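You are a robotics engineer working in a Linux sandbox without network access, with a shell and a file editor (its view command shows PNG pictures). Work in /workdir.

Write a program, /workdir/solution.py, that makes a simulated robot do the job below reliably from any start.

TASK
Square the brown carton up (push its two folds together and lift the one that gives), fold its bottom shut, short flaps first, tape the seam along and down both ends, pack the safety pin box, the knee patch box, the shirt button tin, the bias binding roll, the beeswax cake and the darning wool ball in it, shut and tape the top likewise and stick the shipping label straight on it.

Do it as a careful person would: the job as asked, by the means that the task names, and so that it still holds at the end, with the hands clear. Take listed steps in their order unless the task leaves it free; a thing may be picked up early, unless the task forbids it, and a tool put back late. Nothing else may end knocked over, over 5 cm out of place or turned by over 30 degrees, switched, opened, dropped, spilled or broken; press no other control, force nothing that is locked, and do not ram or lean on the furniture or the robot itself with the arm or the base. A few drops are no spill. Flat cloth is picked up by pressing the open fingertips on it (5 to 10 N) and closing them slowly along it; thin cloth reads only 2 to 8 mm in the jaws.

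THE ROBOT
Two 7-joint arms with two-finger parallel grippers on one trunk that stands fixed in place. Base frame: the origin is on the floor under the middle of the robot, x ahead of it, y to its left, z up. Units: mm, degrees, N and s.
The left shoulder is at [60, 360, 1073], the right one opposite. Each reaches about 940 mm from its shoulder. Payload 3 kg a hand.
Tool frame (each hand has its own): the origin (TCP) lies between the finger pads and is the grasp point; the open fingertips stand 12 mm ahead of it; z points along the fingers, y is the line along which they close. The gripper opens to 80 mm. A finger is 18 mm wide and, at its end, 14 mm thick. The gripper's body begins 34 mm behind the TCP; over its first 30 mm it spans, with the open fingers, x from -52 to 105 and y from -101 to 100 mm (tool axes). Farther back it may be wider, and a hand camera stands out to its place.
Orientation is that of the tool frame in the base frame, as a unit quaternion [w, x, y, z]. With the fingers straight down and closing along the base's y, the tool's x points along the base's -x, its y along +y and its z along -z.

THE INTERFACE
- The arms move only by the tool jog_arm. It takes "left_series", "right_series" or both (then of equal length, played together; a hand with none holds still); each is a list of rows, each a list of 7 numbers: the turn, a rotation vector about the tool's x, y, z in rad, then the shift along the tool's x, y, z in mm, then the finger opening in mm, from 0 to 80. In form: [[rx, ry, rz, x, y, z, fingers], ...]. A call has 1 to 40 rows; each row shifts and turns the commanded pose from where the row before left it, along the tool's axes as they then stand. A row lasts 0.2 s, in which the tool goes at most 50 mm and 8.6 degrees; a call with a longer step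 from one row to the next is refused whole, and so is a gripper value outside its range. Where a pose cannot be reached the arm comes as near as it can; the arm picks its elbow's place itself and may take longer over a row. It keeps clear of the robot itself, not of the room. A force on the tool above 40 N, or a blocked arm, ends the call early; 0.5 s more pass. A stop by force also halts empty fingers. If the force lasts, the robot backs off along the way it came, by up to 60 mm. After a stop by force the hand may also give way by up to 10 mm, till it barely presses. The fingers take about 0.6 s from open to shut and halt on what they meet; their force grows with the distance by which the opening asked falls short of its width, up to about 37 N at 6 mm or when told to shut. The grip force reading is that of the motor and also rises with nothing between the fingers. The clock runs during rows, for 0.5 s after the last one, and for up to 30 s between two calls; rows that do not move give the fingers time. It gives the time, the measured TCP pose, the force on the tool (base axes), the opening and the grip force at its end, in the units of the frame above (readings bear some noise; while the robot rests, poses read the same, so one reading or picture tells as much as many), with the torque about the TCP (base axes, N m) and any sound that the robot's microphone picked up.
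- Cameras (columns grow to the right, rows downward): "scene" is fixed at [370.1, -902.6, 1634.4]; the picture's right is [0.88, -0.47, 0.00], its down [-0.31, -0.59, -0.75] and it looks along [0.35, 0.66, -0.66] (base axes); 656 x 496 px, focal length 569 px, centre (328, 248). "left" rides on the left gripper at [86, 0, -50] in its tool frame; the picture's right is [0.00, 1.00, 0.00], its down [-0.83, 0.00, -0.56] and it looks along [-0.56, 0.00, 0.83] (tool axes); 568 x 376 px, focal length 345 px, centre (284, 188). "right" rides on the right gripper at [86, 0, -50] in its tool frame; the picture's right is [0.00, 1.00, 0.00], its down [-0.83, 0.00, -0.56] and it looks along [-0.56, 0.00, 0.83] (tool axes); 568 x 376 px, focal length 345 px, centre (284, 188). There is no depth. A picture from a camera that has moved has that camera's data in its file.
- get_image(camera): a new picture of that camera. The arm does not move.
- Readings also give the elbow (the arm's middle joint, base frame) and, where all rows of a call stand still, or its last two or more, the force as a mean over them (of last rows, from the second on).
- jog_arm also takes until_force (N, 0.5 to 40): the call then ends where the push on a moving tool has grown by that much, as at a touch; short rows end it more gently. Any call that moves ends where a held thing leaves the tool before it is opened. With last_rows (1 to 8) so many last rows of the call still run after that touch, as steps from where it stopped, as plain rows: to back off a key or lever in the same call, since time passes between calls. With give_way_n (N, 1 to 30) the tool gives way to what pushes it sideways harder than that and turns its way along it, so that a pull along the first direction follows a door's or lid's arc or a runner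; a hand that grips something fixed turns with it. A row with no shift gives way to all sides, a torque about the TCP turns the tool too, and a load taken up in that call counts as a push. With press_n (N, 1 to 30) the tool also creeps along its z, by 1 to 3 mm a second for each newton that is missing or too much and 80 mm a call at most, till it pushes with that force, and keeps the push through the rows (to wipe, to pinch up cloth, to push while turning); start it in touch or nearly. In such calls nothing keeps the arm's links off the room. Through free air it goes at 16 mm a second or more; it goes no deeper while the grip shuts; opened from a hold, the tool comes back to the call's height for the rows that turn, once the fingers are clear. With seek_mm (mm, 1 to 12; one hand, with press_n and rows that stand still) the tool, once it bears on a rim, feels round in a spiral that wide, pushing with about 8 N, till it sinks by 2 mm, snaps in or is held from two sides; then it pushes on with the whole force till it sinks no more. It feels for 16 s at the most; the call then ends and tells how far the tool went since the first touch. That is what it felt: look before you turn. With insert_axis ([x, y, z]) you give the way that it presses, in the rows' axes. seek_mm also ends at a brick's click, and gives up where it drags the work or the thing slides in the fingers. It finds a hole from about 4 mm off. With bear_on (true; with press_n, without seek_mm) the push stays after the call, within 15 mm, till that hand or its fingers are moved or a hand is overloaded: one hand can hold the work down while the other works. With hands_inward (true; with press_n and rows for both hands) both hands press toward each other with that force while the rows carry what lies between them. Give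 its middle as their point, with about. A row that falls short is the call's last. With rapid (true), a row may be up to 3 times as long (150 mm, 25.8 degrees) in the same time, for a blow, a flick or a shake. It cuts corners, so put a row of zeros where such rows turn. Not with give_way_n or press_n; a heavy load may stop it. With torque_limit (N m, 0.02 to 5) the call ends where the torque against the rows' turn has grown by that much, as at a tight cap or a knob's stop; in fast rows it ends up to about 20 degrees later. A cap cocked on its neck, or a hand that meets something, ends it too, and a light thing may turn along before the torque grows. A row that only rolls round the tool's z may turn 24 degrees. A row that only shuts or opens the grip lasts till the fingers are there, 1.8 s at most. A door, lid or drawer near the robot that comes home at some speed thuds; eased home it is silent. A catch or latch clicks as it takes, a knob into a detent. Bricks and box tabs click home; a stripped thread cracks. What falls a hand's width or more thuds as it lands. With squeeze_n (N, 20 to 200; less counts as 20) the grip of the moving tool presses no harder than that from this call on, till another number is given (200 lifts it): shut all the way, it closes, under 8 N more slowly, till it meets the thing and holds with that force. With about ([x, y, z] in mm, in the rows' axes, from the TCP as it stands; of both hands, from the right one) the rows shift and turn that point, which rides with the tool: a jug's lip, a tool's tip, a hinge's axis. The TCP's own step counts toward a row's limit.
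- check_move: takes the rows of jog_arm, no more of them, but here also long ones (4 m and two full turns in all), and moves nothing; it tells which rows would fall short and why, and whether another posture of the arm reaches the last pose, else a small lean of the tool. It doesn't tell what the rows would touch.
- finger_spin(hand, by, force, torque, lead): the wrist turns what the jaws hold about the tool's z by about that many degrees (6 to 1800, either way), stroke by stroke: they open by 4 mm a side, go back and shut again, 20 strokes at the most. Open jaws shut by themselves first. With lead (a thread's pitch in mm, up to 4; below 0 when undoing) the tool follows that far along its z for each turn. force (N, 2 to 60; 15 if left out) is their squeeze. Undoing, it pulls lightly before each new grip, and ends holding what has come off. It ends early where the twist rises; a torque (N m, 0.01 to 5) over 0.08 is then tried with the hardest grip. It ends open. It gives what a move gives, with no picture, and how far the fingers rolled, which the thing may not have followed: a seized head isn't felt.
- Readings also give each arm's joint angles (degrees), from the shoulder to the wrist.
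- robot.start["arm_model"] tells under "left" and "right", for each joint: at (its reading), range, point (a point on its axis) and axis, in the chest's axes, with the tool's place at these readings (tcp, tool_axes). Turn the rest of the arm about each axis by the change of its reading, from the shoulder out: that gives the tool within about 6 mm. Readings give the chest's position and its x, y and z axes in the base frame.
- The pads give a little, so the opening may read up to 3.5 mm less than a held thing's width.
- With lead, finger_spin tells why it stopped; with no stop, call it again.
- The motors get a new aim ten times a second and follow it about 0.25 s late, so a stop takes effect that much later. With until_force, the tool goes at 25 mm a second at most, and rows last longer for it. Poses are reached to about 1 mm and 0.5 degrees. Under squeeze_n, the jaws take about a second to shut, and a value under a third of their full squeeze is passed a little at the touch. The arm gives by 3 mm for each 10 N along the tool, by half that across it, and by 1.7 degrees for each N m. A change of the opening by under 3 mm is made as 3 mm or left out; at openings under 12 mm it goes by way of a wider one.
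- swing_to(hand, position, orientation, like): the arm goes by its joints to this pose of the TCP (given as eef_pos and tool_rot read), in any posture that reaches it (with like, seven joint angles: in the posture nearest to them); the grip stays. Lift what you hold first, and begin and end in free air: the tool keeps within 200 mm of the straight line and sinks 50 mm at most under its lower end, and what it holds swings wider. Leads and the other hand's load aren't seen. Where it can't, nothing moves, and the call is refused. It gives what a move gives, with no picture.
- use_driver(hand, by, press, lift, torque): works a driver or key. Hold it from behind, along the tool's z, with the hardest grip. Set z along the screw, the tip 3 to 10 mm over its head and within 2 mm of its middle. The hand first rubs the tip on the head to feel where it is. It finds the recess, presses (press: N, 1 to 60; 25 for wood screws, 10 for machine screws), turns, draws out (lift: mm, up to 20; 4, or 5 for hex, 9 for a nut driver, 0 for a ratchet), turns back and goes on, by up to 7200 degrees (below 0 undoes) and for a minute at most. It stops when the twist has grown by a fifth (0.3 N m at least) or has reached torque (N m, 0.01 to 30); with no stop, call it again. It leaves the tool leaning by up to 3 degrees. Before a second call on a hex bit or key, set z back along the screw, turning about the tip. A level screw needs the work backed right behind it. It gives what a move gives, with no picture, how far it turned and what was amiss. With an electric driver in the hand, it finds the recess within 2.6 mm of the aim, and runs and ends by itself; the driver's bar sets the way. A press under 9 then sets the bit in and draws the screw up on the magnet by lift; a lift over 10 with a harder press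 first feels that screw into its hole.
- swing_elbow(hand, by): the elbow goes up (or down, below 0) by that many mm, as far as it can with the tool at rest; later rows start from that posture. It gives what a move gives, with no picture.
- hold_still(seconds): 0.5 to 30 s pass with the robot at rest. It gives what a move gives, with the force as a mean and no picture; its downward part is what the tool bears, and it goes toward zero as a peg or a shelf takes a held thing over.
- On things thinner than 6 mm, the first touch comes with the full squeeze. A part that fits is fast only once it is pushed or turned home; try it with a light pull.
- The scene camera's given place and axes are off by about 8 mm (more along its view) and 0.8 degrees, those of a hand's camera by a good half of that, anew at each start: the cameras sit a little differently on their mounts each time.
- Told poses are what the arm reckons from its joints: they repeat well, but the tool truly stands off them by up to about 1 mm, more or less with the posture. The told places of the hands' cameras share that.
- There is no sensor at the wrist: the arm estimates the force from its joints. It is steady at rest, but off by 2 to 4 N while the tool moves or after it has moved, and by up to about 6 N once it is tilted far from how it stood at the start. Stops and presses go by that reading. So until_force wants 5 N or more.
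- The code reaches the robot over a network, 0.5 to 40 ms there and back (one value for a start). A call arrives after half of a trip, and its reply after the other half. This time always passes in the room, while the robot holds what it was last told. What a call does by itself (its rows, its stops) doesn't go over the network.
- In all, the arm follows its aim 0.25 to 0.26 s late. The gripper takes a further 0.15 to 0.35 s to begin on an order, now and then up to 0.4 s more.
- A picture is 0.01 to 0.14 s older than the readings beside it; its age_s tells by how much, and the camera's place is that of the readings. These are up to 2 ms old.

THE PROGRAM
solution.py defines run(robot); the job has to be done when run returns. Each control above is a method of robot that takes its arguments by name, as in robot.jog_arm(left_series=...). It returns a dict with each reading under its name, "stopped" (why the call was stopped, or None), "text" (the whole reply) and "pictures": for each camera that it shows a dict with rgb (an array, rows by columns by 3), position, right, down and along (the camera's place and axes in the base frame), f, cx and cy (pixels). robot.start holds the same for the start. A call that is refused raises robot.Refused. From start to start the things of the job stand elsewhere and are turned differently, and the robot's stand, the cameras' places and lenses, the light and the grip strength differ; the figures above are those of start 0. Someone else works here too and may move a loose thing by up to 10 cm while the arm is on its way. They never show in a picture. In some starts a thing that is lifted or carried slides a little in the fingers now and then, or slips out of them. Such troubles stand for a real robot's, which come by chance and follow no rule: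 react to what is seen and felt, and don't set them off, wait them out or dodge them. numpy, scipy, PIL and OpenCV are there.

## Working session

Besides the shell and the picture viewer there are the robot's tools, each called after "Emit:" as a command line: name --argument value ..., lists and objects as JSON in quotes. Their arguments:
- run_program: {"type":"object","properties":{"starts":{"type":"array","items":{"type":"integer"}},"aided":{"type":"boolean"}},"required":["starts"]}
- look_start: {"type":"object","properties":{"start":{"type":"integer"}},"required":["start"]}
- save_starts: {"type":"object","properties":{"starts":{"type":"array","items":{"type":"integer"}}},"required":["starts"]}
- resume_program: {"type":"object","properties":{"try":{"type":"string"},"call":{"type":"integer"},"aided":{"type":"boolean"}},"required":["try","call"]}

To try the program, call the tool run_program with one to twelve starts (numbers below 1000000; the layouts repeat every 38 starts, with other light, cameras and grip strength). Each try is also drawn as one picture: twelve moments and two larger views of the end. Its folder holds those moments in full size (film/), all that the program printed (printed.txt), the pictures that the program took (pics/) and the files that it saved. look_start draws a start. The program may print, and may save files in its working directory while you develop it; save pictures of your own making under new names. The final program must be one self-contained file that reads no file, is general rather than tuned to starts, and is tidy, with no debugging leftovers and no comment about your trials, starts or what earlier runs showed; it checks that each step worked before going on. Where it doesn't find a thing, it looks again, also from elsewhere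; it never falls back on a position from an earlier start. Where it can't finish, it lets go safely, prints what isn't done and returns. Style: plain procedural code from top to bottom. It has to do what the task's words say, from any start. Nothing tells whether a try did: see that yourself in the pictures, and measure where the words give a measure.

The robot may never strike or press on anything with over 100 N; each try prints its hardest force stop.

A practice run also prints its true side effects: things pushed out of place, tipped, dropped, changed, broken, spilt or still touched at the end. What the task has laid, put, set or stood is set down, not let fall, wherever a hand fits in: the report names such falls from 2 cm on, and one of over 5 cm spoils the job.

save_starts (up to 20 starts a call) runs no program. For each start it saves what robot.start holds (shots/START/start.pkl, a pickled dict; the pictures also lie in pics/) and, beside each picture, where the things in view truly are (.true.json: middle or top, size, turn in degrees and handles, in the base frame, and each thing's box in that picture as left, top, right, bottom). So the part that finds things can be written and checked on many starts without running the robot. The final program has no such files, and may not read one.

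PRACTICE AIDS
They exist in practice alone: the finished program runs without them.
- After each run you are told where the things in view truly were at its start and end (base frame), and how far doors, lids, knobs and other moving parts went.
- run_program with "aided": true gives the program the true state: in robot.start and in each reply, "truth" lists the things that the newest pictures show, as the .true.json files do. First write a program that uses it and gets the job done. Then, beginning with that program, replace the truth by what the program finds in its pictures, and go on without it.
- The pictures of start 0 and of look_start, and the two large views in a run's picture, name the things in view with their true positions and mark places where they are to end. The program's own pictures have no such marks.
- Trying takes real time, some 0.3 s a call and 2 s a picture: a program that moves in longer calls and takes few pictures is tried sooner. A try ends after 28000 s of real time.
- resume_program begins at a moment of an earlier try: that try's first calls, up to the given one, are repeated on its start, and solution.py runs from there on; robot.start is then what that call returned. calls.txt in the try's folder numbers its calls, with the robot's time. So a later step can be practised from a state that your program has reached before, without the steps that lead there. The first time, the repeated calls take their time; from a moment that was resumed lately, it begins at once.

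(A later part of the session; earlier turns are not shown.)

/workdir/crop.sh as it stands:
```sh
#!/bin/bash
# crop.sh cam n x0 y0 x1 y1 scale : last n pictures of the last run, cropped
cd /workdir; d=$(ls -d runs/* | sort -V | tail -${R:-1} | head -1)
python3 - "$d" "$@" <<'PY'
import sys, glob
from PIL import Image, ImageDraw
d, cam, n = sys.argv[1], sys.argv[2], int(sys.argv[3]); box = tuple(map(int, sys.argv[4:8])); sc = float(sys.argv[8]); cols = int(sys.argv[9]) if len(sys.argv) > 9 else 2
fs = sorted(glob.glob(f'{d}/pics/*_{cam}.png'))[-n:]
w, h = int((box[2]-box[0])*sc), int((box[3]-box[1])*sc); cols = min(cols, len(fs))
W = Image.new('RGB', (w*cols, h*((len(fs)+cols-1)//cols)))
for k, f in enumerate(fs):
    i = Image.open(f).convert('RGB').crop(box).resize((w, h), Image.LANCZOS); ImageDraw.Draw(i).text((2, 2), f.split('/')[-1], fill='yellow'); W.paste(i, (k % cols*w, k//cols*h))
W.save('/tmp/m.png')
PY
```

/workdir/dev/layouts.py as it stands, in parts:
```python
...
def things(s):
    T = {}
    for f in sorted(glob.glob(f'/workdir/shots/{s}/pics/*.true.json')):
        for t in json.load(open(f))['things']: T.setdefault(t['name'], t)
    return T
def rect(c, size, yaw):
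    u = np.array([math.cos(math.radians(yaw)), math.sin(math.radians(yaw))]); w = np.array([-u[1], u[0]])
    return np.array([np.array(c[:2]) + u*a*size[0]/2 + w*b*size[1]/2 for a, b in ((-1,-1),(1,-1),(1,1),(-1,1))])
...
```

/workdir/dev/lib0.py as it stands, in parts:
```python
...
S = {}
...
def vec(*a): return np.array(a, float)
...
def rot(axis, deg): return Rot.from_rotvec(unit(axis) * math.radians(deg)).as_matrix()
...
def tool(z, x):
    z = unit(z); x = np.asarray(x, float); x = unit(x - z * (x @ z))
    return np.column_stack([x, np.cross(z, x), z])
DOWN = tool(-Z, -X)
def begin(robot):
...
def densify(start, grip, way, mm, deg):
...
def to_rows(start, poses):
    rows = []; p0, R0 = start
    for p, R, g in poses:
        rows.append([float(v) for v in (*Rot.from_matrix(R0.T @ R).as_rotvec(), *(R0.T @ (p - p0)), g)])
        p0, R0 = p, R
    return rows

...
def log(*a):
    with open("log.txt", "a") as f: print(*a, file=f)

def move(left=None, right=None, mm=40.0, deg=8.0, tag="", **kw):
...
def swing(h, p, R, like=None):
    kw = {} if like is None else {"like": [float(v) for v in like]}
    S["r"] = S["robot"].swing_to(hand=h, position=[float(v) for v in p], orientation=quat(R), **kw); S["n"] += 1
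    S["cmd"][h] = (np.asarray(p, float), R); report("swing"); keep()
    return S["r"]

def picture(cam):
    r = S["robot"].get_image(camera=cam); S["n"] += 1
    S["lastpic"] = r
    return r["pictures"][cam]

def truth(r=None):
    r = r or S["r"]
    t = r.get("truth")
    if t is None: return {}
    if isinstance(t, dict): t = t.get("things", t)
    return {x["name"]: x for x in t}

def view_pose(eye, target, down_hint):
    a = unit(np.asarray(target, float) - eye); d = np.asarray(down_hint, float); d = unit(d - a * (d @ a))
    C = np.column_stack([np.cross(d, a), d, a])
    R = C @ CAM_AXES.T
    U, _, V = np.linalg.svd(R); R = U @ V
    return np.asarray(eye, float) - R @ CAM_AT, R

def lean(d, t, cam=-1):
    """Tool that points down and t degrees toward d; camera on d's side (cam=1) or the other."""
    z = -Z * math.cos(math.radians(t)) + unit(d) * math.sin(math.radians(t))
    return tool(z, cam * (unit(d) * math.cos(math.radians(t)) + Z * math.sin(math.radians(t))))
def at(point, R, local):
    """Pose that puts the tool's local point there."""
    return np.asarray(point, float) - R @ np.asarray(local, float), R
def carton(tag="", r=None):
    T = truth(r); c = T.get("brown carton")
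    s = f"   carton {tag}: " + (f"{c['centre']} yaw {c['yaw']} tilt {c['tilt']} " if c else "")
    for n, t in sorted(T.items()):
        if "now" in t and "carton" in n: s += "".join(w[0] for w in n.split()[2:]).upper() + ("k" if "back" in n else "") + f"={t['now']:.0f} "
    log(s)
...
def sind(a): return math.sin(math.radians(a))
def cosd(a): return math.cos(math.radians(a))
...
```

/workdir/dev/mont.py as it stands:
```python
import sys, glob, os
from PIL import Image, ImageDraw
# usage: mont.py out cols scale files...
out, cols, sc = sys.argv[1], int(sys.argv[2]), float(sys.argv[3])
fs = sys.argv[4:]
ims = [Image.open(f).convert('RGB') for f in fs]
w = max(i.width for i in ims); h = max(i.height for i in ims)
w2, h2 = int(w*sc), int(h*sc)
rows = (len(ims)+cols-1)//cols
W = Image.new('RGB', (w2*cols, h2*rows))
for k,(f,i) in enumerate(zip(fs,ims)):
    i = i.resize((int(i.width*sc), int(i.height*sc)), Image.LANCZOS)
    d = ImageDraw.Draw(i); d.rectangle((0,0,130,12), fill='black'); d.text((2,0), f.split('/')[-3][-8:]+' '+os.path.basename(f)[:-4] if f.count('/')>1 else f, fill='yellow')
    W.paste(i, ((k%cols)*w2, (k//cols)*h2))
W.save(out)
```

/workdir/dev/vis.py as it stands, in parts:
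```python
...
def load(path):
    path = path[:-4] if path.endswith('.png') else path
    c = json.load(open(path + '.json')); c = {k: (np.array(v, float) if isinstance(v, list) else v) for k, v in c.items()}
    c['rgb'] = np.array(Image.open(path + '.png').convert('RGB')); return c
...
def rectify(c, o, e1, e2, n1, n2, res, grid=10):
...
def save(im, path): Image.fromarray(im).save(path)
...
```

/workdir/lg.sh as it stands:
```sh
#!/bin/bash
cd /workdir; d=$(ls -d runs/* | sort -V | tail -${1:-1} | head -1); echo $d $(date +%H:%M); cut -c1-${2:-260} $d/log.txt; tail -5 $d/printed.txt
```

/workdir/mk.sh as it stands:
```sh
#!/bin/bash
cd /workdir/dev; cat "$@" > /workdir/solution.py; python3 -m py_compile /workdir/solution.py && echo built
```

```bash
cd /workdir; ./lg.sh 1 300 | sed 's/[A-Z]*TF[k]*=-*[01] //g'; ./crop.sh left 3 0 0 568 376 1.4 2
```

```text
runs/025_start8 22:41
[ 580.26838921  300.50837986 1031.76432656] [[-7.96061079e-02 -9.60000000e-01  2.68445279e-01]
 [ 2.72935227e-01 -2.80000000e-01 -9.20383812e-01]
 [ 9.58733138e-01  2.17411955e-17  2.84307528e-01]]
[98] swing t=176 |l 580,301,1031.5 e=0.3/0.1 F=1.7,3.7,-1.4 g=39.8 |r 610,210,1197.8 e=2.4/0.4 F=1.0,1.4,-7.3 g=22.0
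[100]  t=178 |l 580,300,1031.8 e=0.2/0.1 F=1.5,4.0,-1.4 g=39.8 |r 608,250,1197.5 e=2.7/0.4 F=1.1,0.8,-6.6 g=22.0 <heard: snap>
   carton off: [557.0, 1.0, 1001.0] yaw -87.0 tilt 90 BBFk=89 FBF=90 LBF=90 LW=89 
   gun  [('teal tape gun', {'centre': [625.0, 215.0, 1147.0], 'yaw': -76.0, 'tilt': 94})]
[103]  t=181 |l 580,300,1031.7 e=0.1/0.1 F=1.6,4.2,-1.4 g=39.8 |r 609,250,1307.6 e=2.6/0.4 F=1.0,0.7,-8.0 g=22.0
   carton up: [557.0, 1.0, 1001.0] yaw -87.0 tilt 90 BBFk=89 FBF=90 LBF=90 LW=89 
   gun  [('teal tape gun', {'centre': [626.0, 215.0, 1257.0], 'yaw': -76.0, 'tilt': 94})]
```

View /tmp/m.png

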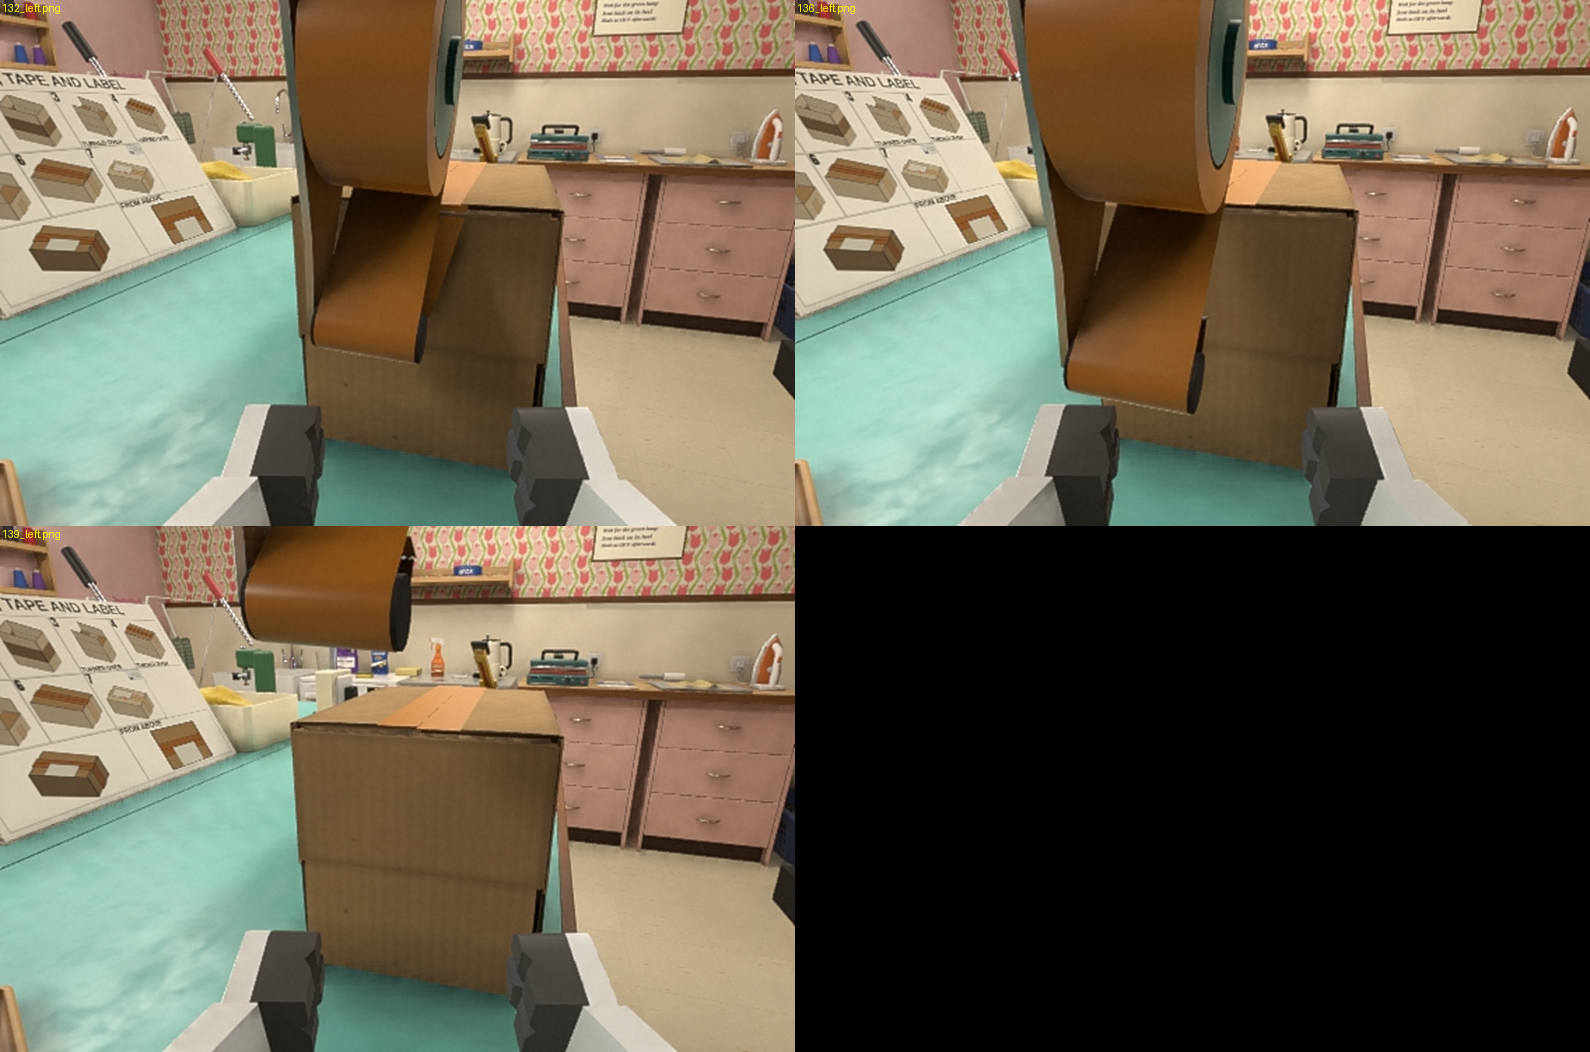

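```bash
cd /workdir; cat dev/kin.py dev/vis.py dev/layouts.py; ls shots/0 shots/0/pics; python3 -c "
import json
t=json.load(open('shots/0/pics/'+sorted(__import__('os').listdir('shots/0/pics'))[-1]))
print(json.dumps(t)[:2500])"
```

```text
import math, pickle
import numpy as np
from scipy.spatial.transform import Rotation as Rot
_st = pickle.load(open('/workdir/shots/0/start.pkl','rb'))
MODEL = _st['arm_model']; CHEST = np.array([0,0,1073.0])
M = {h: {k: np.array(v, float) for k, v in MODEL[h].items()} for h in MODEL}
for h in M:
    M[h]['axis'] /= np.linalg.norm(M[h]['axis'], axis=1)[:, None]
    a = M[h]['axis']
    M[h]['K'] = np.array([[[0,-v[2],v[1]],[v[2],0,-v[0]],[-v[1],v[0],0]] for v in a])
    M[h]['KK'] = M[h]['K'] @ M[h]['K']
def fk(h, q):
    m = M[h]; d = np.radians(q - m['at'])
    Rs = np.eye(3) + np.sin(d)[:,None,None]*m['K'] + (1-np.cos(d))[:,None,None]*m['KK']
    R = np.eye(3); t = CHEST.copy(); P = np.empty((7,3)); A = np.empty((7,3))
    for i in range(7):
        P[i] = R @ m['point'][i] + t; A[i] = R @ m['axis'][i]
        R = R @ Rs[i]; t = P[i] - R @ m['point'][i]
    return R @ m['tcp'] + t, R @ m['tool_axes'].T, P, A
def rotvec(E):
    v = np.array([E[2,1]-E[1,2], E[0,2]-E[2,0], E[1,0]-E[0,1]])/2
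    s = np.linalg.norm(v); c = (np.trace(E)-1)/2
    if s < 1e-6: return v if c > 0 else Rot.from_matrix(E).as_rotvec()
    return v/s*math.atan2(s,c)
def ik(h, p, R, q0, iters=60, margin=3.0, centre=0.0):
    m = M[h]; lo = m['range'][:,0]+margin; hi = m['range'][:,1]-margin
    q = np.clip(np.array(q0,float), lo, hi); mid = (lo+hi)/2
    for it in range(iters):
        t, T, P, A = fk(h, q)
        e = np.r_[(p-t)/300, rotvec(R @ T.T)]
        n = np.linalg.norm(e)
        if n < 5e-4 and (centre == 0 or it > 15): break
        J = np.vstack([np.cross(A, t-P).T/300, A.T])
        if n > 0.4: e = e*0.4/n
        free = np.ones(7)
        for _ in range(2):
            Jf = J*free
            Ji = Jf.T @ np.linalg.inv(Jf @ Jf.T + 1e-3*np.eye(6))
            dq = Ji @ e
            if centre and it < iters - 8:
                g = -centre*free*((q-mid)/(hi-lo)*2)**5
                dq += g - Ji @ (Jf @ g)
            qn = q + np.degrees(dq)
            bad = ((qn < lo) & (q <= lo+1e-6)) | ((qn > hi) & (q >= hi-1e-6))
            if not bad.any(): break
            free[bad] = 0
        q = np.clip(qn, lo, hi)
    t, T, P, A = fk(h, q)
    return q, np.linalg.norm(p-t), math.degrees(np.linalg.norm(rotvec(R @ T.T)))
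HOME = {h: M[h]['at'].copy() for h in M}
def slack(h, q):
    r = M[h]['range']; return float(np.minimum(q-r[:,0], r[:,1]-q).min())
def ik_any(h, p, R, n=12, seed=0):
    rng = np.random.default_rng(seed); out = []
    r = M[h]['range']
    for i in range(n):
        q0 = HOME[h] if i == 0 else HOME[h] + rng.normal(0, 1, 7)*[50,30,60,30,70,40,90]
        q, e, a = ik(h, p, R, q0, centre=0.3)
        if e < 1 and a < 0.5: out.append(q)
    return out
if __name__ == '__main__':
    import time
    for h in M:
        print(h, fk(h, np.zeros(7))[2].round(0), fk(h, np.zeros(7))[3].round(2), fk(h, np.zeros(7))[0], fk(h, np.zeros(7))[1].round(2))
    t, T, P, A = fk('right', np.array([3.4, 53.0, 1.0, 24.5, 1.1, 126.9, 4.5])); print(t, Rot.from_matrix(T).as_quat(), P[3])
    t0=time.time(); print(ik('right', np.array([700,-100,900.]), np.diag([-1.,1,-1]), HOME['right']), time.time()-t0)
import json, numpy as np, cv2
from PIL import Image
def load(path):
    path = path[:-4] if path.endswith('.png') else path
    c = json.load(open(path + '.json')); c = {k: (np.array(v, float) if isinstance(v, list) else v) for k, v in c.items()}
    c['rgb'] = np.array(Image.open(path + '.png').convert('RGB')); return c
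def project(c, P):
    d = np.asarray(P, float) - c['position']; z = d @ c['along']
    return np.stack([c['cx'] + c['f'] * (d @ c['right']) / z, c['cy'] + c['f'] * (d @ c['down']) / z], -1)
def ray(c, u, v): return c['along'] + c['right'] * (u - c['cx']) / c['f'] + c['down'] * (v - c['cy']) / c['f']
def onz(c, u, v, z):
    r = ray(c, u, v); return c['position'] + r * (z - c['position'][2]) / r[2]
def rectify(c, o, e1, e2, n1, n2, res, grid=10):
    a, b = np.meshgrid(np.arange(int(n1/res)) * res, np.arange(int(n2/res)) * res)
    P = np.asarray(o, float) + a[..., None] * np.asarray(e1, float) + b[..., None] * np.asarray(e2, float)
    uv = project(c, P).astype(np.float32) - 0.5
    im = cv2.remap(c['rgb'], uv[..., 0], uv[..., 1], cv2.INTER_CUBIC)
    if grid:
        ov = im.copy()
        for k in np.arange(0, n1, grid): cv2.line(ov, (int(k/res), 0), (int(k/res), im.shape[0]), (255, 255, 0) if k % (5*grid) == 0 else (255, 255, 255), 1)
        for k in np.arange(0, n2, grid): cv2.line(ov, (0, int(k/res)), (im.shape[1], int(k/res)), (255, 255, 0) if k % (5*grid) == 0 else (255, 255, 255), 1)
        im = (0.7*im + 0.3*ov).astype(np.uint8)
    return im
def save(im, path): Image.fromarray(im).save(path)
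def tri(obs):
    A = np.zeros((3,3)); b = np.zeros(3)
    for c,u,v in obs:
        r = ray(c,u,v); r/=np.linalg.norm(r); M = np.eye(3)-np.outer(r,r); A+=M; b+=M@c['position']
    return np.linalg.solve(A,b)
import json, glob, numpy as np, math
def things(s):
    T = {}
    for f in sorted(glob.glob(f'/workdir/shots/{s}/pics/*.true.json')):
        for t in json.load(open(f))['things']: T.setdefault(t['name'], t)
    return T
def rect(c, size, yaw):
    u = np.array([math.cos(math.radians(yaw)), math.sin(math.radians(yaw))]); w = np.array([-u[1], u[0]])
    return np.array([np.array(c[:2]) + u*a*size[0]/2 + w*b*size[1]/2 for a, b in ((-1,-1),(1,-1),(1,1),(-1,1))])
ITEMS = ["safety pin box", "knee patch box", "shirt button tin", "bias binding roll", "beeswax cake", "darning wool ball"]
if __name__ == '__main__':
    import cv2
    W = np.full((5*250, 8*200, 3), 255, np.uint8)
    for s in range(38):
        T = things(s); ox, oy = s % 8 * 200, s // 8 * 250
        px = lambda P: np.array([[ox + 100 - (p[1]+50)/7, oy + 200 - (p[0]-300)/7*1.0] for p in P]).astype(np.int32)
        c = T.get('brown carton')
        if c:
            u = np.array([math.cos(math.radians(c['yaw'])), math.sin(math.radians(c['yaw']))])
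            cv2.polylines(W, [px(rect(np.array(c['centre'][:2]) + 75*u, (370, 242), c['yaw']))], True, (30, 80, 160), 1)
        for n, col in (('teal tape gun', (128,128,0)), ('order tray', (0,120,255)), ('shipping label', (0,0,0))) + tuple((i, (0,0,255)) for i in ITEMS):
            if n in T: cv2.polylines(W, [px(rect(T[n]['centre'], T[n]['size'], T[n]['yaw']))], True, col, 1)
        for y in (360, -360): cv2.circle(W, tuple(px([(60, y)])[0]), 3, (0,0,0), -1)
        cv2.circle(W, tuple(px([(660, 0)])[0]), 2, (255,0,0), -1)
        cv2.putText(W, str(s), (ox+5, oy+100), 0, 0.5, (0,0,0))
        g = T.get('teal tape gun'); lb = T.get('shipping label')
        its = np.array([T[i]['centre'] for i in ITEMS if i in T])
        print(s, c and (c['centre'][:2], c['yaw']), 'gun', g and (g['centre'][:2], g['yaw']), 'label', lb and (lb['centre'][:2], lb['yaw']), 'items', len(its), its[:, :2].min(0), its[:, :2].max(0))
    cv2.imwrite('/tmp/m.png', W[60:])
shots/0:
pics
start.pkl

shots/0/pics:
000_left.json
000_left.png
000_left.true.json
000_right.json
000_right.png
000_right.true.json
000_scene.json
000_scene.png
000_scene.true.json
{"time_s": 0.0, "things": [{"name": "brown carton", "centre": [670.0, -89.0, 882.0], "size": [220.0, 91.0, 4.0], "yaw": -70.0, "tilt": 0, "foot_top_z": [880.0, 883.0]}, {"name": "safety pin box", "centre": [651.0, 142.0, 896.0], "size": [62.0, 44.0, 22.0], "yaw": 4.0, "tilt": 0, "foot_top_z": [885.0, 907.0], "box": [202, 169, 235, 194]}, {"name": "brown carton inside", "top": [633.0, -102.0, 958.0], "size": [208.0, 138.0], "yaw": -70.0}, {"name": "knee patch box", "centre": [743.0, 141.0, 898.0], "size": [66.0, 48.0, 26.0], "yaw": -4.0, "tilt": 0, "foot_top_z": [885.0, 911.0], "box": [239, 157, 273, 183]}, {"name": "shirt button tin", "centre":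 [835.0, 140.0, 897.0], "size": [50.0, 50.0, 24.0], "yaw": 4.0, "tilt": 0, "foot_top_z": [885.0, 909.0], "box": [282, 150, 303, 170]}, {"name": "bias binding roll", "centre": [652.0, 234.0, 899.0], "size": [50.0, 50.0, 28.0], "yaw": -4.0, "tilt": 0, "foot_top_z": [885.0, 913.0], "box": [198, 149, 217, 171]}, {"name": "beeswax cake", "centre": [744.0, 233.0, 896.0], "size": [42.0, 48.0, 22.0], "yaw": 4.0, "tilt": 0, "foot_top_z": [885.0, 907.0], "box": [233, 144, 252, 160]}, {"name": "darning wool ball", "centre": [836.0, 232.0, 901.0], "size": [52.0, 52.0, 32.0], "yaw": -4.0, "tilt": 0, "foot_top_z": [885.0, 917.0], "box": [266, 131, 287, 151]}, {"name": "shipping label", "centre": [648.0, -592.0, 955.0], "size": [76.0, 114.0, 0.0], "yaw": -83.0, "tilt": 0, "foot_top_z": [954.0, 956.0], "box": [348, 386, 449, 471]}, {"name": "order tray", "centre": [743.0, 187.0, 887.0], "size": [300.0, 200.0, 14.0], "yaw": 0.0, "tilt": 0, "foot_top_z": [880.0, 894.0], "box": [199, 129, 323, 205]}, {"name": "brown carton back bottom flap", "centre": [641.0, -259.0, 891.0], "handles": [[625.0, -302.0, 891.0]], "moves": "turns", "axis": [0.34, -0.94, 0.0], "pivot": [677.0, -246.0, 891.0], "now": 0.0, "shut_open": [90.0, 0.0], "box": [235, 261, 349, 344]}, {"name": "brown carton right bottom flap", "centre": [657.0, -290.0, 884.0], "handles": [[621.0, -278.0, 884.0]], "moves": "turns", "axis": [-0.34, 0.94, -0.03], "pivot": [693.0, -277.0, 884.0], "now": -0.0, "shut_open": [90.0, 0.0], "box": [263, 303, 349, 344]}, {"name": "brown carton front bottom flap", "centre": [591.0, -117.0, 882.0], "handles": [[551.0, -94.0, 882.0]], "moves": "turns", "axis": [-0.34, 0.94, 0.0], "pivot": [627.0, -104.0, 882.0], "now": 0.0, "shut_open": [90.0, 0.0], "box": [186, 247, 262, 302]}, {"name": "brown carton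 left bottom flap", "centre": [583.0, -83.0, 
```

```bash
cd /workdir; cat > dev/plan_view.py <<'E'
import sys; sys.path.insert(0,'/workdir/dev')
from vis import *; from layouts import *
ims=[]
for s in map(int, sys.argv[1:]):
    c=load(f'/workdir/shots/{s}/pics/000_scene'); T=things(s)
    res=4.0
    im=rectify(c,(1200,700,880),(0,-1,0),(-1,0,0),1500,900,res,0).copy()
    px=lambda P: np.array([[(700-p[1])/res,(1200-p[0])/res] for p in P]).astype(np.int32)
    k=T.get('brown carton')
    if k:
        u = np.array([math.cos(math.radians(k['yaw'])), math.sin(math.radians(k['yaw']))])
        cv2.polylines(im,[px(rect(np.array(k['centre'][:2])+75*u,(370,242),k['yaw']))],True,(255,255,0),1)
    for n in ('teal tape gun','order tray','shipping label'):
        if n in T: cv2.polylines(im,[px(rect(T[n]['centre'],T[n]['size'],T[n]['yaw']))],True,(255,0,255),1)
    cv2.circle(im,tuple(px([(630,0)])[0]),3,(255,0,0),-1)
    cv2.putText(im,str(s),(5,20),0,0.7,(255,255,255),2); ims.append(im)
while len(ims)%5: ims.append(ims[0]*0)
save(np.vstack([np.hstack(ims[i:i+5]) for i in range(0,len(ims),5)]),'/tmp/m.png')
E
python3 dev/plan_view.py $(seq 0 24); cp /tmp/m.png /tmp/a.png;  python3 dev/plan_view.py $(seq 25 37); python3 dev/layouts.py | cut -c1-170; python3 dev/plan_view.py $(seq 25 37)
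```

```text
0 ([670.0, -89.0], -70.0) gun None label ([648.0, -592.0], -83.0) items 6 [651. 140.] [836. 234.]
1 ([646.0, -92.0], -75.0) gun ([651.0, -435.0], 2.0) label ([610.0, -585.0], -111.0) items 6 [709. 130.] [913. 278.]
2 ([535.0, -10.0], -90.0) gun None label ([484.0, -510.0], -90.0) items 6 [464. 221.] [666. 363.]
3 ([714.0, 76.0], -80.0) gun ([751.0, -334.0], -5.0) label ([722.0, -508.0], -102.0) items 6 [687. 302.] [891. 448.]
4 ([672.0, -91.0], -97.0) gun None label ([621.0, -604.0], -68.0) items 6 [698. 182.] [798. 369.]
5 ([625.0, -128.0], -106.0) gun None label ([574.0, -632.0], -103.0) items 6 [614.  95.] [805. 294.]
6 ([658.0, 21.0], -81.0) gun None label ([691.0, -504.0], -88.0) items 6 [661. 230.] [857. 348.]
7 ([685.0, -10.0], -90.0) gun ([710.0, -369.0], 0.0) label ([634.0, -510.0], -90.0) items 6 [720. 239.] [918. 363.]
8 ([655.0, 56.0], -54.0) gun ([729.0, -338.0], 7.0) label ([669.0, -505.0], -89.0) items 6 [681. 280.] [886. 453.]
9 ([550.0, -35.0], 30.0) gun ([546.0, -435.0], -3.0) label ([506.0, -598.0], -120.0) items 6 [518. 239.] [711. 350.]
10 None gun None label ([559.0, -489.0], -72.0) items 6 [522. 237.] [723. 372.]
11 ([731.0, 75.0], -90.0) gun ([701.0, -276.0], -1.0) label ([604.0, -435.0], -89.0) items 6 [601. 341.] [798. 461.]
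12 None gun None label ([589.0, -507.0], -67.0) items 6 [579. 231.] [774. 426.]
13 ([554.0, 33.0], -63.0) gun None label ([582.0, -505.0], -111.0) items 6 [604. 243.] [808. 421.]
14 ([535.0, 40.0], -90.0) gun None label ([484.0, -460.0], -90.0) items 6 [463. 239.] [647. 331.]
15 ([578.0, 26.0], -72.0) gun ([596.0, -318.0], -4.0) label ([567.0, -488.0], -97.0) items 6 [563. 261.] [685. 458.]
16 ([604.0, -55.0], -28.0) gun None label ([585.0, -606.0], -65.0) items 6 [560. 210.] [765. 364.]
17 ([690.0, -13.0], -60.0) gun None label ([687.0, -560.0], -73.0) items 6 [640. 224.] [839. 352.]
18 ([595.0, -21.0], -54.0) gun ([647.0, -373.0], 5.0) label ([577.0, -530.0], -103.0) items 6 [615. 223.] [820. 377.]
19 ([625.0, -80.0], -104.0) gun None label ([541.0, -574.0], -93.0) items 6 [667. 162.] [871. 309.]
20 ([635.0, -60.0], -90.0) gun None label ([584.0, -560.0], -90.0) items 6 [665. 138.] [791. 336.]
21 ([685.0, -110.0], -90.0) gun None label ([634.0, -610.0], -90.0) items 6 [671. 124.] [874. 267.]
22 None gun ([621.0, -479.0], 4.0) label ([510.0, -637.0], -111.0) items 6 [596. 119.] [798. 305.]
23 ([605.0, 81.0], -79.0) gun ([629.0, -293.0], -3.0) label ([488.0, -450.0], -84.0) items 6 [601. 285.] [798. 406.]
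24 ([680.0, 0.0], -74.0) gun None label ([670.0, -535.0], -91.0) items 6 [621. 251.] [827. 414.]
25 None gun None label ([542.0, -578.0], -92.0) items 6 [584. 170.] [776. 282.]
26 ([703.0, -57.0], -80.0) gun ([710.0, -419.0], 0.0) label None items 6 [746. 197.] [945. 324.]
27 ([685.0, -60.0], -90.0) gun None label ([634.0, -560.0], -90.0) items 6 [756. 138.] [884. 336.]
28 ([708.0, -118.0], -69.0) gun None label ([625.0, -626.0], -78.0) items 6 [736. 146.] [935. 273.]
29 ([645.0, 76.0], -78.0) gun ([715.0, -270.0], -1.0) label ([600.0, -431.0], -111.0) items 6 [663. 308.] [857. 424.]
30 ([589.0, -96.0], -88.0) gun ([623.0, -423.0], -4.0) label ([485.0, -593.0], -92.0) items 6 [521. 208.] [710. 309.]
31 ([635.0, -110.0], -90.0) gun None label ([584.0, -610.0], -90.0) items 6 [666.  85.] [768. 275.]
32 ([585.0, 40.0], -90.0) gun None label ([534.0, -460.0], -90.0) items 6 [500. 327.] [701. 462.]
33 None gun ([566.0, -326.0], -9.0) label ([462.0, -503.0], -103.0) items 6 [498. 321.] [696. 446.]
34 ([707.0, -126.0], -100.0) gun ([774.0, -470.0], 1.0) label ([641.0, -643.0], -74.0) items 6 [653.  89.] [840. 187.]
35 ([650.0, 2.0], -89.0) gun None label ([543.0, -463.0], -87.0) items 6 [548. 256.] [641. 441.]
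36 ([535.0, 40.0], -90.0) gun None label ([484.0, -460.0], -90.0) items 6 [472. 252.] [670. 375.]
37 ([735.0, -60.0], -90.0) gun None label ([684.0, -560.0], -90.0) items 6 [831. 188.] [929. 375.]
```

View /tmp/a.png

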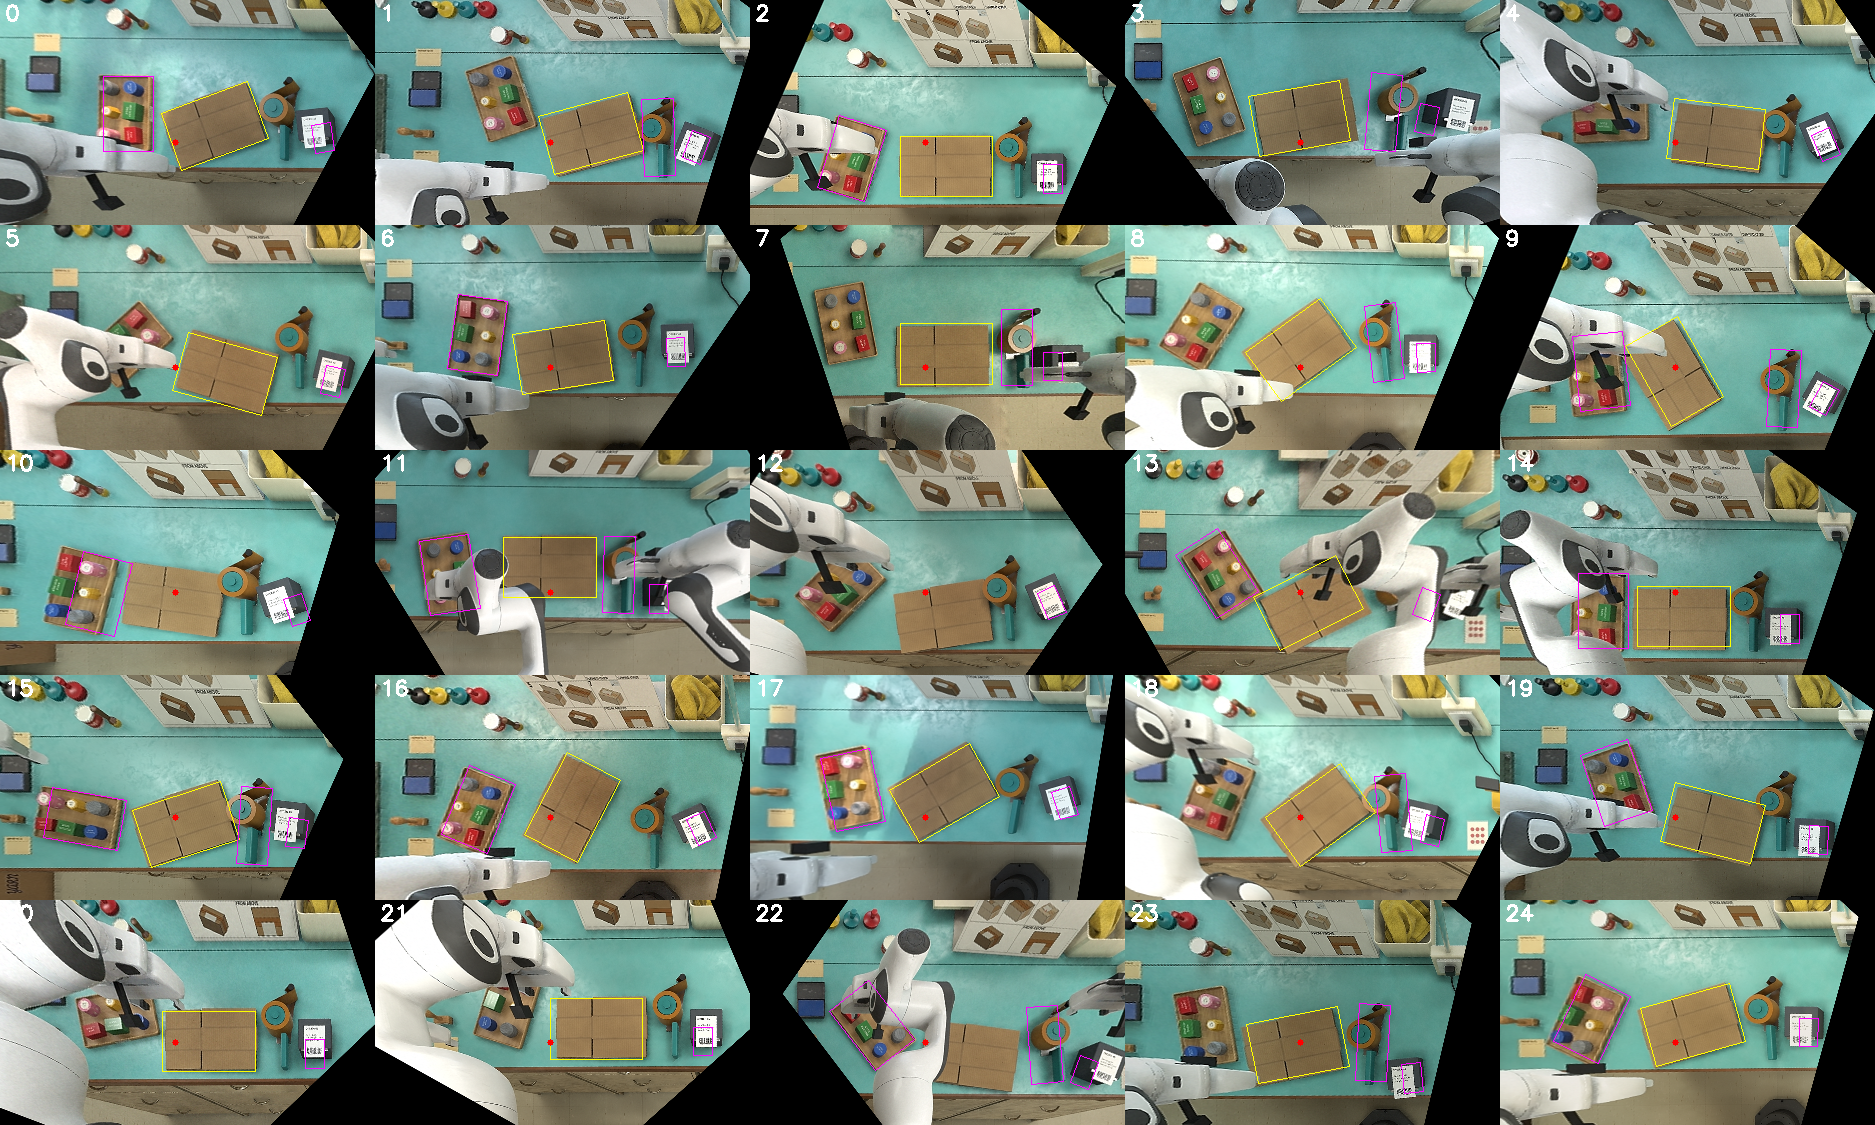

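```bash
cd /workdir; cat >> dev/lib0.py <<'E'
def check(tag="", **ways):
    paths = {h: densify(S["cmd"][h], S["grip"][h], w, 1000, 170) for h, w in ways.items()}
    n = max(len(p) for p in paths.values())
    for h in paths: paths[h] += [paths[h][-1]] * (n - len(paths[h]))
    r = S["robot"].check_move(**{h + "_series": to_rows(S["cmd"][h], paths[h]) for h in paths}); S["n"] += 1
    log("   check", tag, r["text"][:400].replace("\n", " | "))
    return r
def elbows(): log("   elbows", S["r"]["left_elbow"], S["r"]["right_elbow"], S["r"]["left_joint angles"], S["r"]["right_joint angles"])
def gun(tag="", r=None):
    T = truth(r)
    log("   gun", tag, [(n, {k: v for k, v in t.items() if k not in ("name", "box", "size", "foot_top_z", "handles")}) for n, t in T.items() if "tape gun" in n])
def shot(tag):
    picture("scene"); carton(tag, S["lastpic"]); gun("", S["lastpic"])
E
cat > dev/e22.py <<'E'
RESUME = ("024_start8", 84)
C = vec(634, 22, 1051); e = rot(Z, 3) @ Y; l = rot(Z, 3) @ X
def G(a, h, beta): return at(C + e * a + Z * h, tool(l, e * cosd(beta) + Z * sind(beta)), vec(-200.5, -31.5, 13))
B = lambda a, b, h: C + e * a + l * b + Z * h
def go(robot):
    begin(robot)
    move(right=[G(100, 9, 10)], deg=4); elbows(); shot("flat")
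    for name, R in (("down", DOWN), ("camL", tool(-Z, Y)), ("leanY", lean(-Y, 30, -1)), ("leanXY", lean(X - Y, 30, -1)), ("leanX", lean(X, 30, -1)), ("leanY50", lean(-Y, 50, -1))):
        check(name, left=[(vec(560, 560, 1270), R), (vec(600, 300, 1290), R), (vec(630, 100, 1250), R), (B(30, 0, 130), R), (B(30, 0, 60), R), (B(30, 0, 12), R)])
E
./mk.sh lib0.py e22.py
```

```text
built
```

Emit:
resume_program --try "024_start8" --call 84 --aided true

```text
start 8: the program ran to its end; ended at 160 s after 8 calls; force stops 0; side effects: kit gun is still touched; picture: runs/026_start8/film.png
truly, at the start (base frame, mm): brown carton middle [655.0, 56.0, 882.0], turned -54.0 degrees; safety pin box middle [681.0, 374.0, 896.0], turned -27.0 degrees; brown carton inside top [623.0, 33.0, 958.0], turned -54.0 degrees; knee patch box middle [760.0, 327.0, 898.0], turned -35.0 degrees; shirt button tin middle [839.0, 280.0, 897.0], turned -27.0 degrees; bias binding roll middle [728.0, 453.0, 899.0], turned -35.0 degrees; beeswax cake middle [807.0, 406.0, 896.0], turned -27.0 degrees; darning wool ball middle [886.0, 359.0, 901.0], turned -35.0 degrees; shipping label middle [669.0, -505.0, 955.0], turned -89.0 degrees; brown carton back bottom flap middle [675.0, -115.0, 891.0], turned to 0.0 degrees (shut 90.0, open 0.0); brown carton front bottom flap middle [587.0, 7.0, 882.0], turned to 0.0 degrees (shut 90.0, open 0.0); brown carton left bottom flap middle [570.0, 37.0, 888.0], turned to 0.0 degrees (shut 90.0, open 0.0); brown carton back wall middle [743.0, -65.0, 891.0], turned to 178.0 degrees (shut 90.0, open 0.0); brown carton left wall middle [635.0, 84.0, 888.0], turned to 2.0 degrees (shut 90.0, open 0.0); teal tape gun middle [729.0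, -338.0, 909.0], turned 7.0 degrees; brown carton back top flap middle [811.0, -16.0, 891.0], turned to 0.0 degrees (shut 90.0, open 0.0)
truly, at the end (base frame, mm): brown carton middle [556.0, 19.0, 1001.0], turned -87.0 degrees; safety pin box middle [681.0, 374.0, 896.0], turned -27.0 degrees; brown carton inside top [633.0, 23.0, 1041.0], turned -87.0 degrees; knee patch box middle [760.0, 327.0, 898.0], turned -35.0 degrees; shirt button tin middle [839.0, 280.0, 897.0], turned -27.0 degrees; bias binding roll middle [728.0, 453.0, 899.0], turned -35.0 degrees; beeswax cake middle [807.0, 406.0, 896.0], turned -27.0 degrees; darning wool ball middle [886.0, 359.0, 901.0], turned -35.0 degrees; shipping label middle [669.0, -505.0, 955.0], turned -89.0 degrees; teal tape gun middle [625.0, 252.0, 1131.0], turned -83.0 degrees; brown carton left wall middle [628.0, 134.0, 1001.0], turned to 89.3 degrees (shut 90.0, open 0.0); brown carton left bottom flap middle [629.0, 96.0, 1043.0], turned to 89.7 degrees (shut 90.0, open 0.0); gummed tape dispenser lever middle [755.0, 772.0, 1066.0], turned to -0.0 degrees (shut 0.0, open 65.0); rubber stamp middle [720.0, 610.0, 919.0], turned -90.0 degrees; brown carton left top flap middle [628.0, 135.0, 922.0], turned to -1.3 degrees (shut 90.0, open 0.0); repair ticket middle [620.0, 610.0, 881.0], turned -90.0 degrees
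truly, parts that move: brown carton back bottom flap turns from 90 (shut) to 0 (open) degrees: 0 at the start, 0 to 89.4 on the way, 89.4 at the end; brown carton front bottom flap turns from 90 (shut) to 0 (open) degrees: 0 at the start, 0 to 90 on the way, 90 at the end; brown carton left bottom flap turns from 90 (shut) to 0 (open) degrees: 0 at the start, 0 to 89.7 on the way, 89.7 at the end; brown carton back wall turns from 90 (shut) to 0 (open) degrees: 178 at the start, 90.7 to 178 on the way, 90.7 at the end; brown carton left wall turns from 90 (shut) to 0 (open) degrees: 2 at the start, 2 to 89.3 on the way, 89.3 at the end; brown carton back top flap turns from 90 (shut) to 0 (open) degrees: 0 at the start, 0 to 0 on the way, 0 at the end; brown carton left top flap turns from 90 (shut) to 0 (open) degrees: -1.3 at the start, -1.3 to -1.3 on the way, -1.3 at the end; brown carton right bottom flap turns from 90 (shut) to 0 (open) degrees: 89.7 at the start, 89.7 to 89.7 on the way, 89.7 at the end
```

```bash
cd /workdir; ./lg.sh 1 500 | sed 's/[A-Z]*TF[k]*=-*[01] //g'
```

```text
runs/026_start8 22:46
[85]  t=160 |l 620,561,1149.8 e=1.1/0.4 F=0.7,2.5,1.1 g=39.8 |r 605,312,1122.4 e=3.5/0.9 F=0.7,0.7,-3.5 g=22.2 <heard: rip, rip>
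   elbows [208.2, 460.9, 1346.0] [183.2, -97.0, 1223.0] [-37.8, 18.7, 7.7, 84.8, 31.8, 98.2, 58.3] [70.2, 48.6, -18.7, 64.3, -92.1, 52.0, -144.4]
   carton flat: [556.0, 19.0, 1001.0] yaw -87.0 tilt 90 LBF=90 LW=89 
   gun  [('teal tape gun', {'centre': [625.0, 252.0, 1131.0], 'yaw': -83.0, 'tilt': 90})]
   check down every row is in reach
   check camL every row is in reach
   check leanY every row is in reach
   check leanXY every row is in reach
   check leanX every row is in reach
   check leanY50 every row is in reach
```

```bash
cd /workdir; cat > dev/e23.py <<'E'
RESUME = ("024_start8", 84)
C = vec(633, 23, 1051); e = rot(Z, 3) @ Y; l = rot(Z, 3) @ X
def G(a, h, beta): return at(C + e * a + Z * h, tool(l, e * cosd(beta) + Z * sind(beta)), vec(-200.5, -31.5, 13))
B = lambda a, b, h: C + e * a + l * b + Z * h
def go(robot):
    begin(robot)
    move(right=[G(100, 9, 15)], deg=4); elbows()
    R = tool(-Z, -Y); R1 = lean(X - Y, 25, 1)
    move(left=[(vec(560, 560, 1290), R1), (vec(600, 300, 1300), R1), (vec(630, 80, 1260), R1), (B(0, 0, 100), R), (B(0, 0, 25), R)]); elbows()
    move(left=[(B(0, 0, 9), R)], mm=4); shot("anchored")
    move(right=[G(113.5 - 3 + 13 * sind(t), -3 + 12 * cosd(t), 25) for t in (0, 30, 60, 90)], mm=4); carton()
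    move(right=[G(122, -25, 25)], mm=4); carton()
    move(right=[G(122, -55, 25)], mm=4); shot("down"); elbows()
    for beta in (35, 45, 55):
        move(right=[G(122, -55, beta)], deg=2); carton(beta)
    move(right=[G(150, -55, 50)], mm=5); shot("off")
    move(right=[G(175, -55, 30)], mm=5)
    move(right=[G(200, -55, 30)], mm=5)
    move(right=[G(230, -55, 30)], mm=5)
    move(left=[(B(0, 0, 100), R), (vec(630, 80, 1260), R1), (vec(600, 300, 1300), R1), (vec(560, 560, 1290), R1)])
    move(right=[G(230, 50, 30), G(0, 60, 60), G(-200, 60, 90)])
    swing("left", *view_pose(vec(560, 370, 1100), vec(630, 130, 1020), -Z)); picture("left")
E
./mk.sh lib0.py e23.py
```

```text
built
```

Emit:
resume_program --try "024_start8" --call 84 --aided true

```text
start 8: the program ran to its end; ended at 164 s after 3 calls; force stops 0; side effects: kit gun is still touched; picture: runs/027_start8/film.png
truly, at the start (base frame, mm): brown carton middle [655.0, 56.0, 882.0], turned -54.0 degrees; safety pin box middle [681.0, 374.0, 896.0], turned -27.0 degrees; brown carton inside top [623.0, 33.0, 958.0], turned -54.0 degrees; knee patch box middle [760.0, 327.0, 898.0], turned -35.0 degrees; shirt button tin middle [839.0, 280.0, 897.0], turned -27.0 degrees; bias binding roll middle [728.0, 453.0, 899.0], turned -35.0 degrees; beeswax cake middle [807.0, 406.0, 896.0], turned -27.0 degrees; darning wool ball middle [886.0, 359.0, 901.0], turned -35.0 degrees; shipping label middle [669.0, -505.0, 955.0], turned -89.0 degrees; brown carton back bottom flap middle [675.0, -115.0, 891.0], turned to 0.0 degrees (shut 90.0, open 0.0); brown carton front bottom flap middle [587.0, 7.0, 882.0], turned to 0.0 degrees (shut 90.0, open 0.0); brown carton left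 bottom flap middle [570.0, 37.0, 888.0], turned to 0.0 degrees (shut 90.0, open 0.0); brown carton back wall middle [743.0, -65.0, 891.0], turned to 178.0 degrees (shut 90.0, open 0.0); brown carton left wall middle [635.0, 84.0, 888.0], turned to 2.0 degrees (shut 90.0, open 0.0); teal tape gun middle [729.0, -338.0, 909.0], turned 7.0 degrees; brown carton back top flap middle [811.0, -16.0, 891.0], turned to 0.0 degrees (shut 90.0, open 0.0)
truly, at the end (base frame, mm): brown carton middle [556.0, 19.0, 1001.0], turned -87.0 degrees; safety pin box middle [681.0, 374.0, 896.0], turned -27.0 degrees; brown carton inside top [633.0, 23.0, 1041.0], turned -87.0 degrees; knee patch box middle [760.0, 327.0, 898.0], turned -35.0 degrees; shirt button tin middle [839.0, 280.0, 897.0], turned -27.0 degrees; bias binding roll middle [728.0, 453.0, 899.0], turned -35.0 degrees; beeswax cake middle [807.0, 406.0, 896.0], turned -27.0 degrees; darning wool ball middle [886.0, 359.0, 901.0], turned -35.0 degrees; shipping label middle [669.0, -505.0, 955.0], turned -89.0 degrees; teal tape gun middle [624.0, 246.0, 1143.0], turned -83.0 degrees; brown carton front bottom flap middle [594.0, 21.0, 1047.0], turned to 90.0 degrees (shut 90.0, open 0.0); brown carton back bottom flap middle [672.0, 23.0, 1047.0], turned to 89.4 degrees (shut 90.0, open 0.0); brown carton right bottom flap middle [637.0, -52.0, 1043.0], turned to 89.7 degrees (shut 90.0, open 0.0); brown carton back wall middle [710.0, 25.0, 1001.0], turned to 90.7 degrees (shut 90.0, open 0.0); order tray middle [784.0, 367.0, 887.0], turned -31.0 degrees; brown carton right wall middle [638.0, -90.0, 1001.0], turned to 89.3 degrees (shut 90.0, open 0.0)
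truly, parts that move: brown carton back bottom flap turns from 90 (shut) to 0 (open) degrees: 0 at the start, 0 to 89.4 on the way, 89.4 at the end; brown carton front bottom flap turns from 90 (shut) to 0 (open) degrees: 0 at the start, 0 to 90 on the way, 90 at the end; brown carton left bottom flap turns from 90 (shut) to 0 (open) degrees: 0 at the start, 0 to 0 on the way, 0 at the end; brown carton back wall turns from 90 (shut) to 0 (open) degrees: 178 at the start, 90.7 to 178 on the way, 90.7 at the end; brown carton left wall turns from 90 (shut) to 0 (open) degrees: 2 at the start, 2 to 2 on the way, 2 at the end; brown carton back top flap turns from 90 (shut) to 0 (open) degrees: 0 at the start, 0 to 0 on the way, 0 at the end; gummed tape dispenser lever turns from 0 (shut) to 65 (open) degrees: -0 at the start, -0 to -0 on the way, -0 at the end; brown carton right bottom flap turns from 90 (shut) to 0 (open) degrees: 89.7 at the start, 89.7 to 89.7 on the way, 89.7 at the end
```

```bash
cd /workdir; ./lg.sh 1 300 | sed 's/[A-Z]*TF[k]*=-*[01] //g'; d=$(ls -d runs/* | sort -V | tail -1); python3 dev/mont.py /tmp/m.png 2 1.2 $(ls $d/pics/*.png | tail -4)
```

```text
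runs/027_start8 22:47
[85]  t=160 |l 620,561,1149.8 e=1.1/0.4 F=0.6,2.5,0.9 g=39.8 |r 605,308,1139.9 e=2.4/0.5 F=-0.2,0.8,-1.7 g=22.2 <heard: rip>
   elbows [208.2, 460.9, 1346.0] [181.2, -102.0, 1233.0] [-37.8, 18.7, 7.7, 84.8, 31.8, 98.2, 58.3] [70.3, 46.6, -18.7, 65.4, -91.9, 51.9, -140.1]
[86]  t=164 |l 621,152,1273.8 e=236.6/51.3 F=-0.5,2.6,-0.4 g=39.8 |r 605,308,1139.6 e=2.7/0.6 F=1.1,-0.7,-3.2 g=22.2 <left hand out of reach, approached as far as the arm can: row 18 (row 18: the arm would meet the other arm; short by 35.0 mm and 0.0 degrees)>
   carton abort: [556.0, 19.0, 1001.0] yaw -87.0 tilt 90 BBFk=89 BWk=91 FBF=90 RBF=90 RW=89 
```

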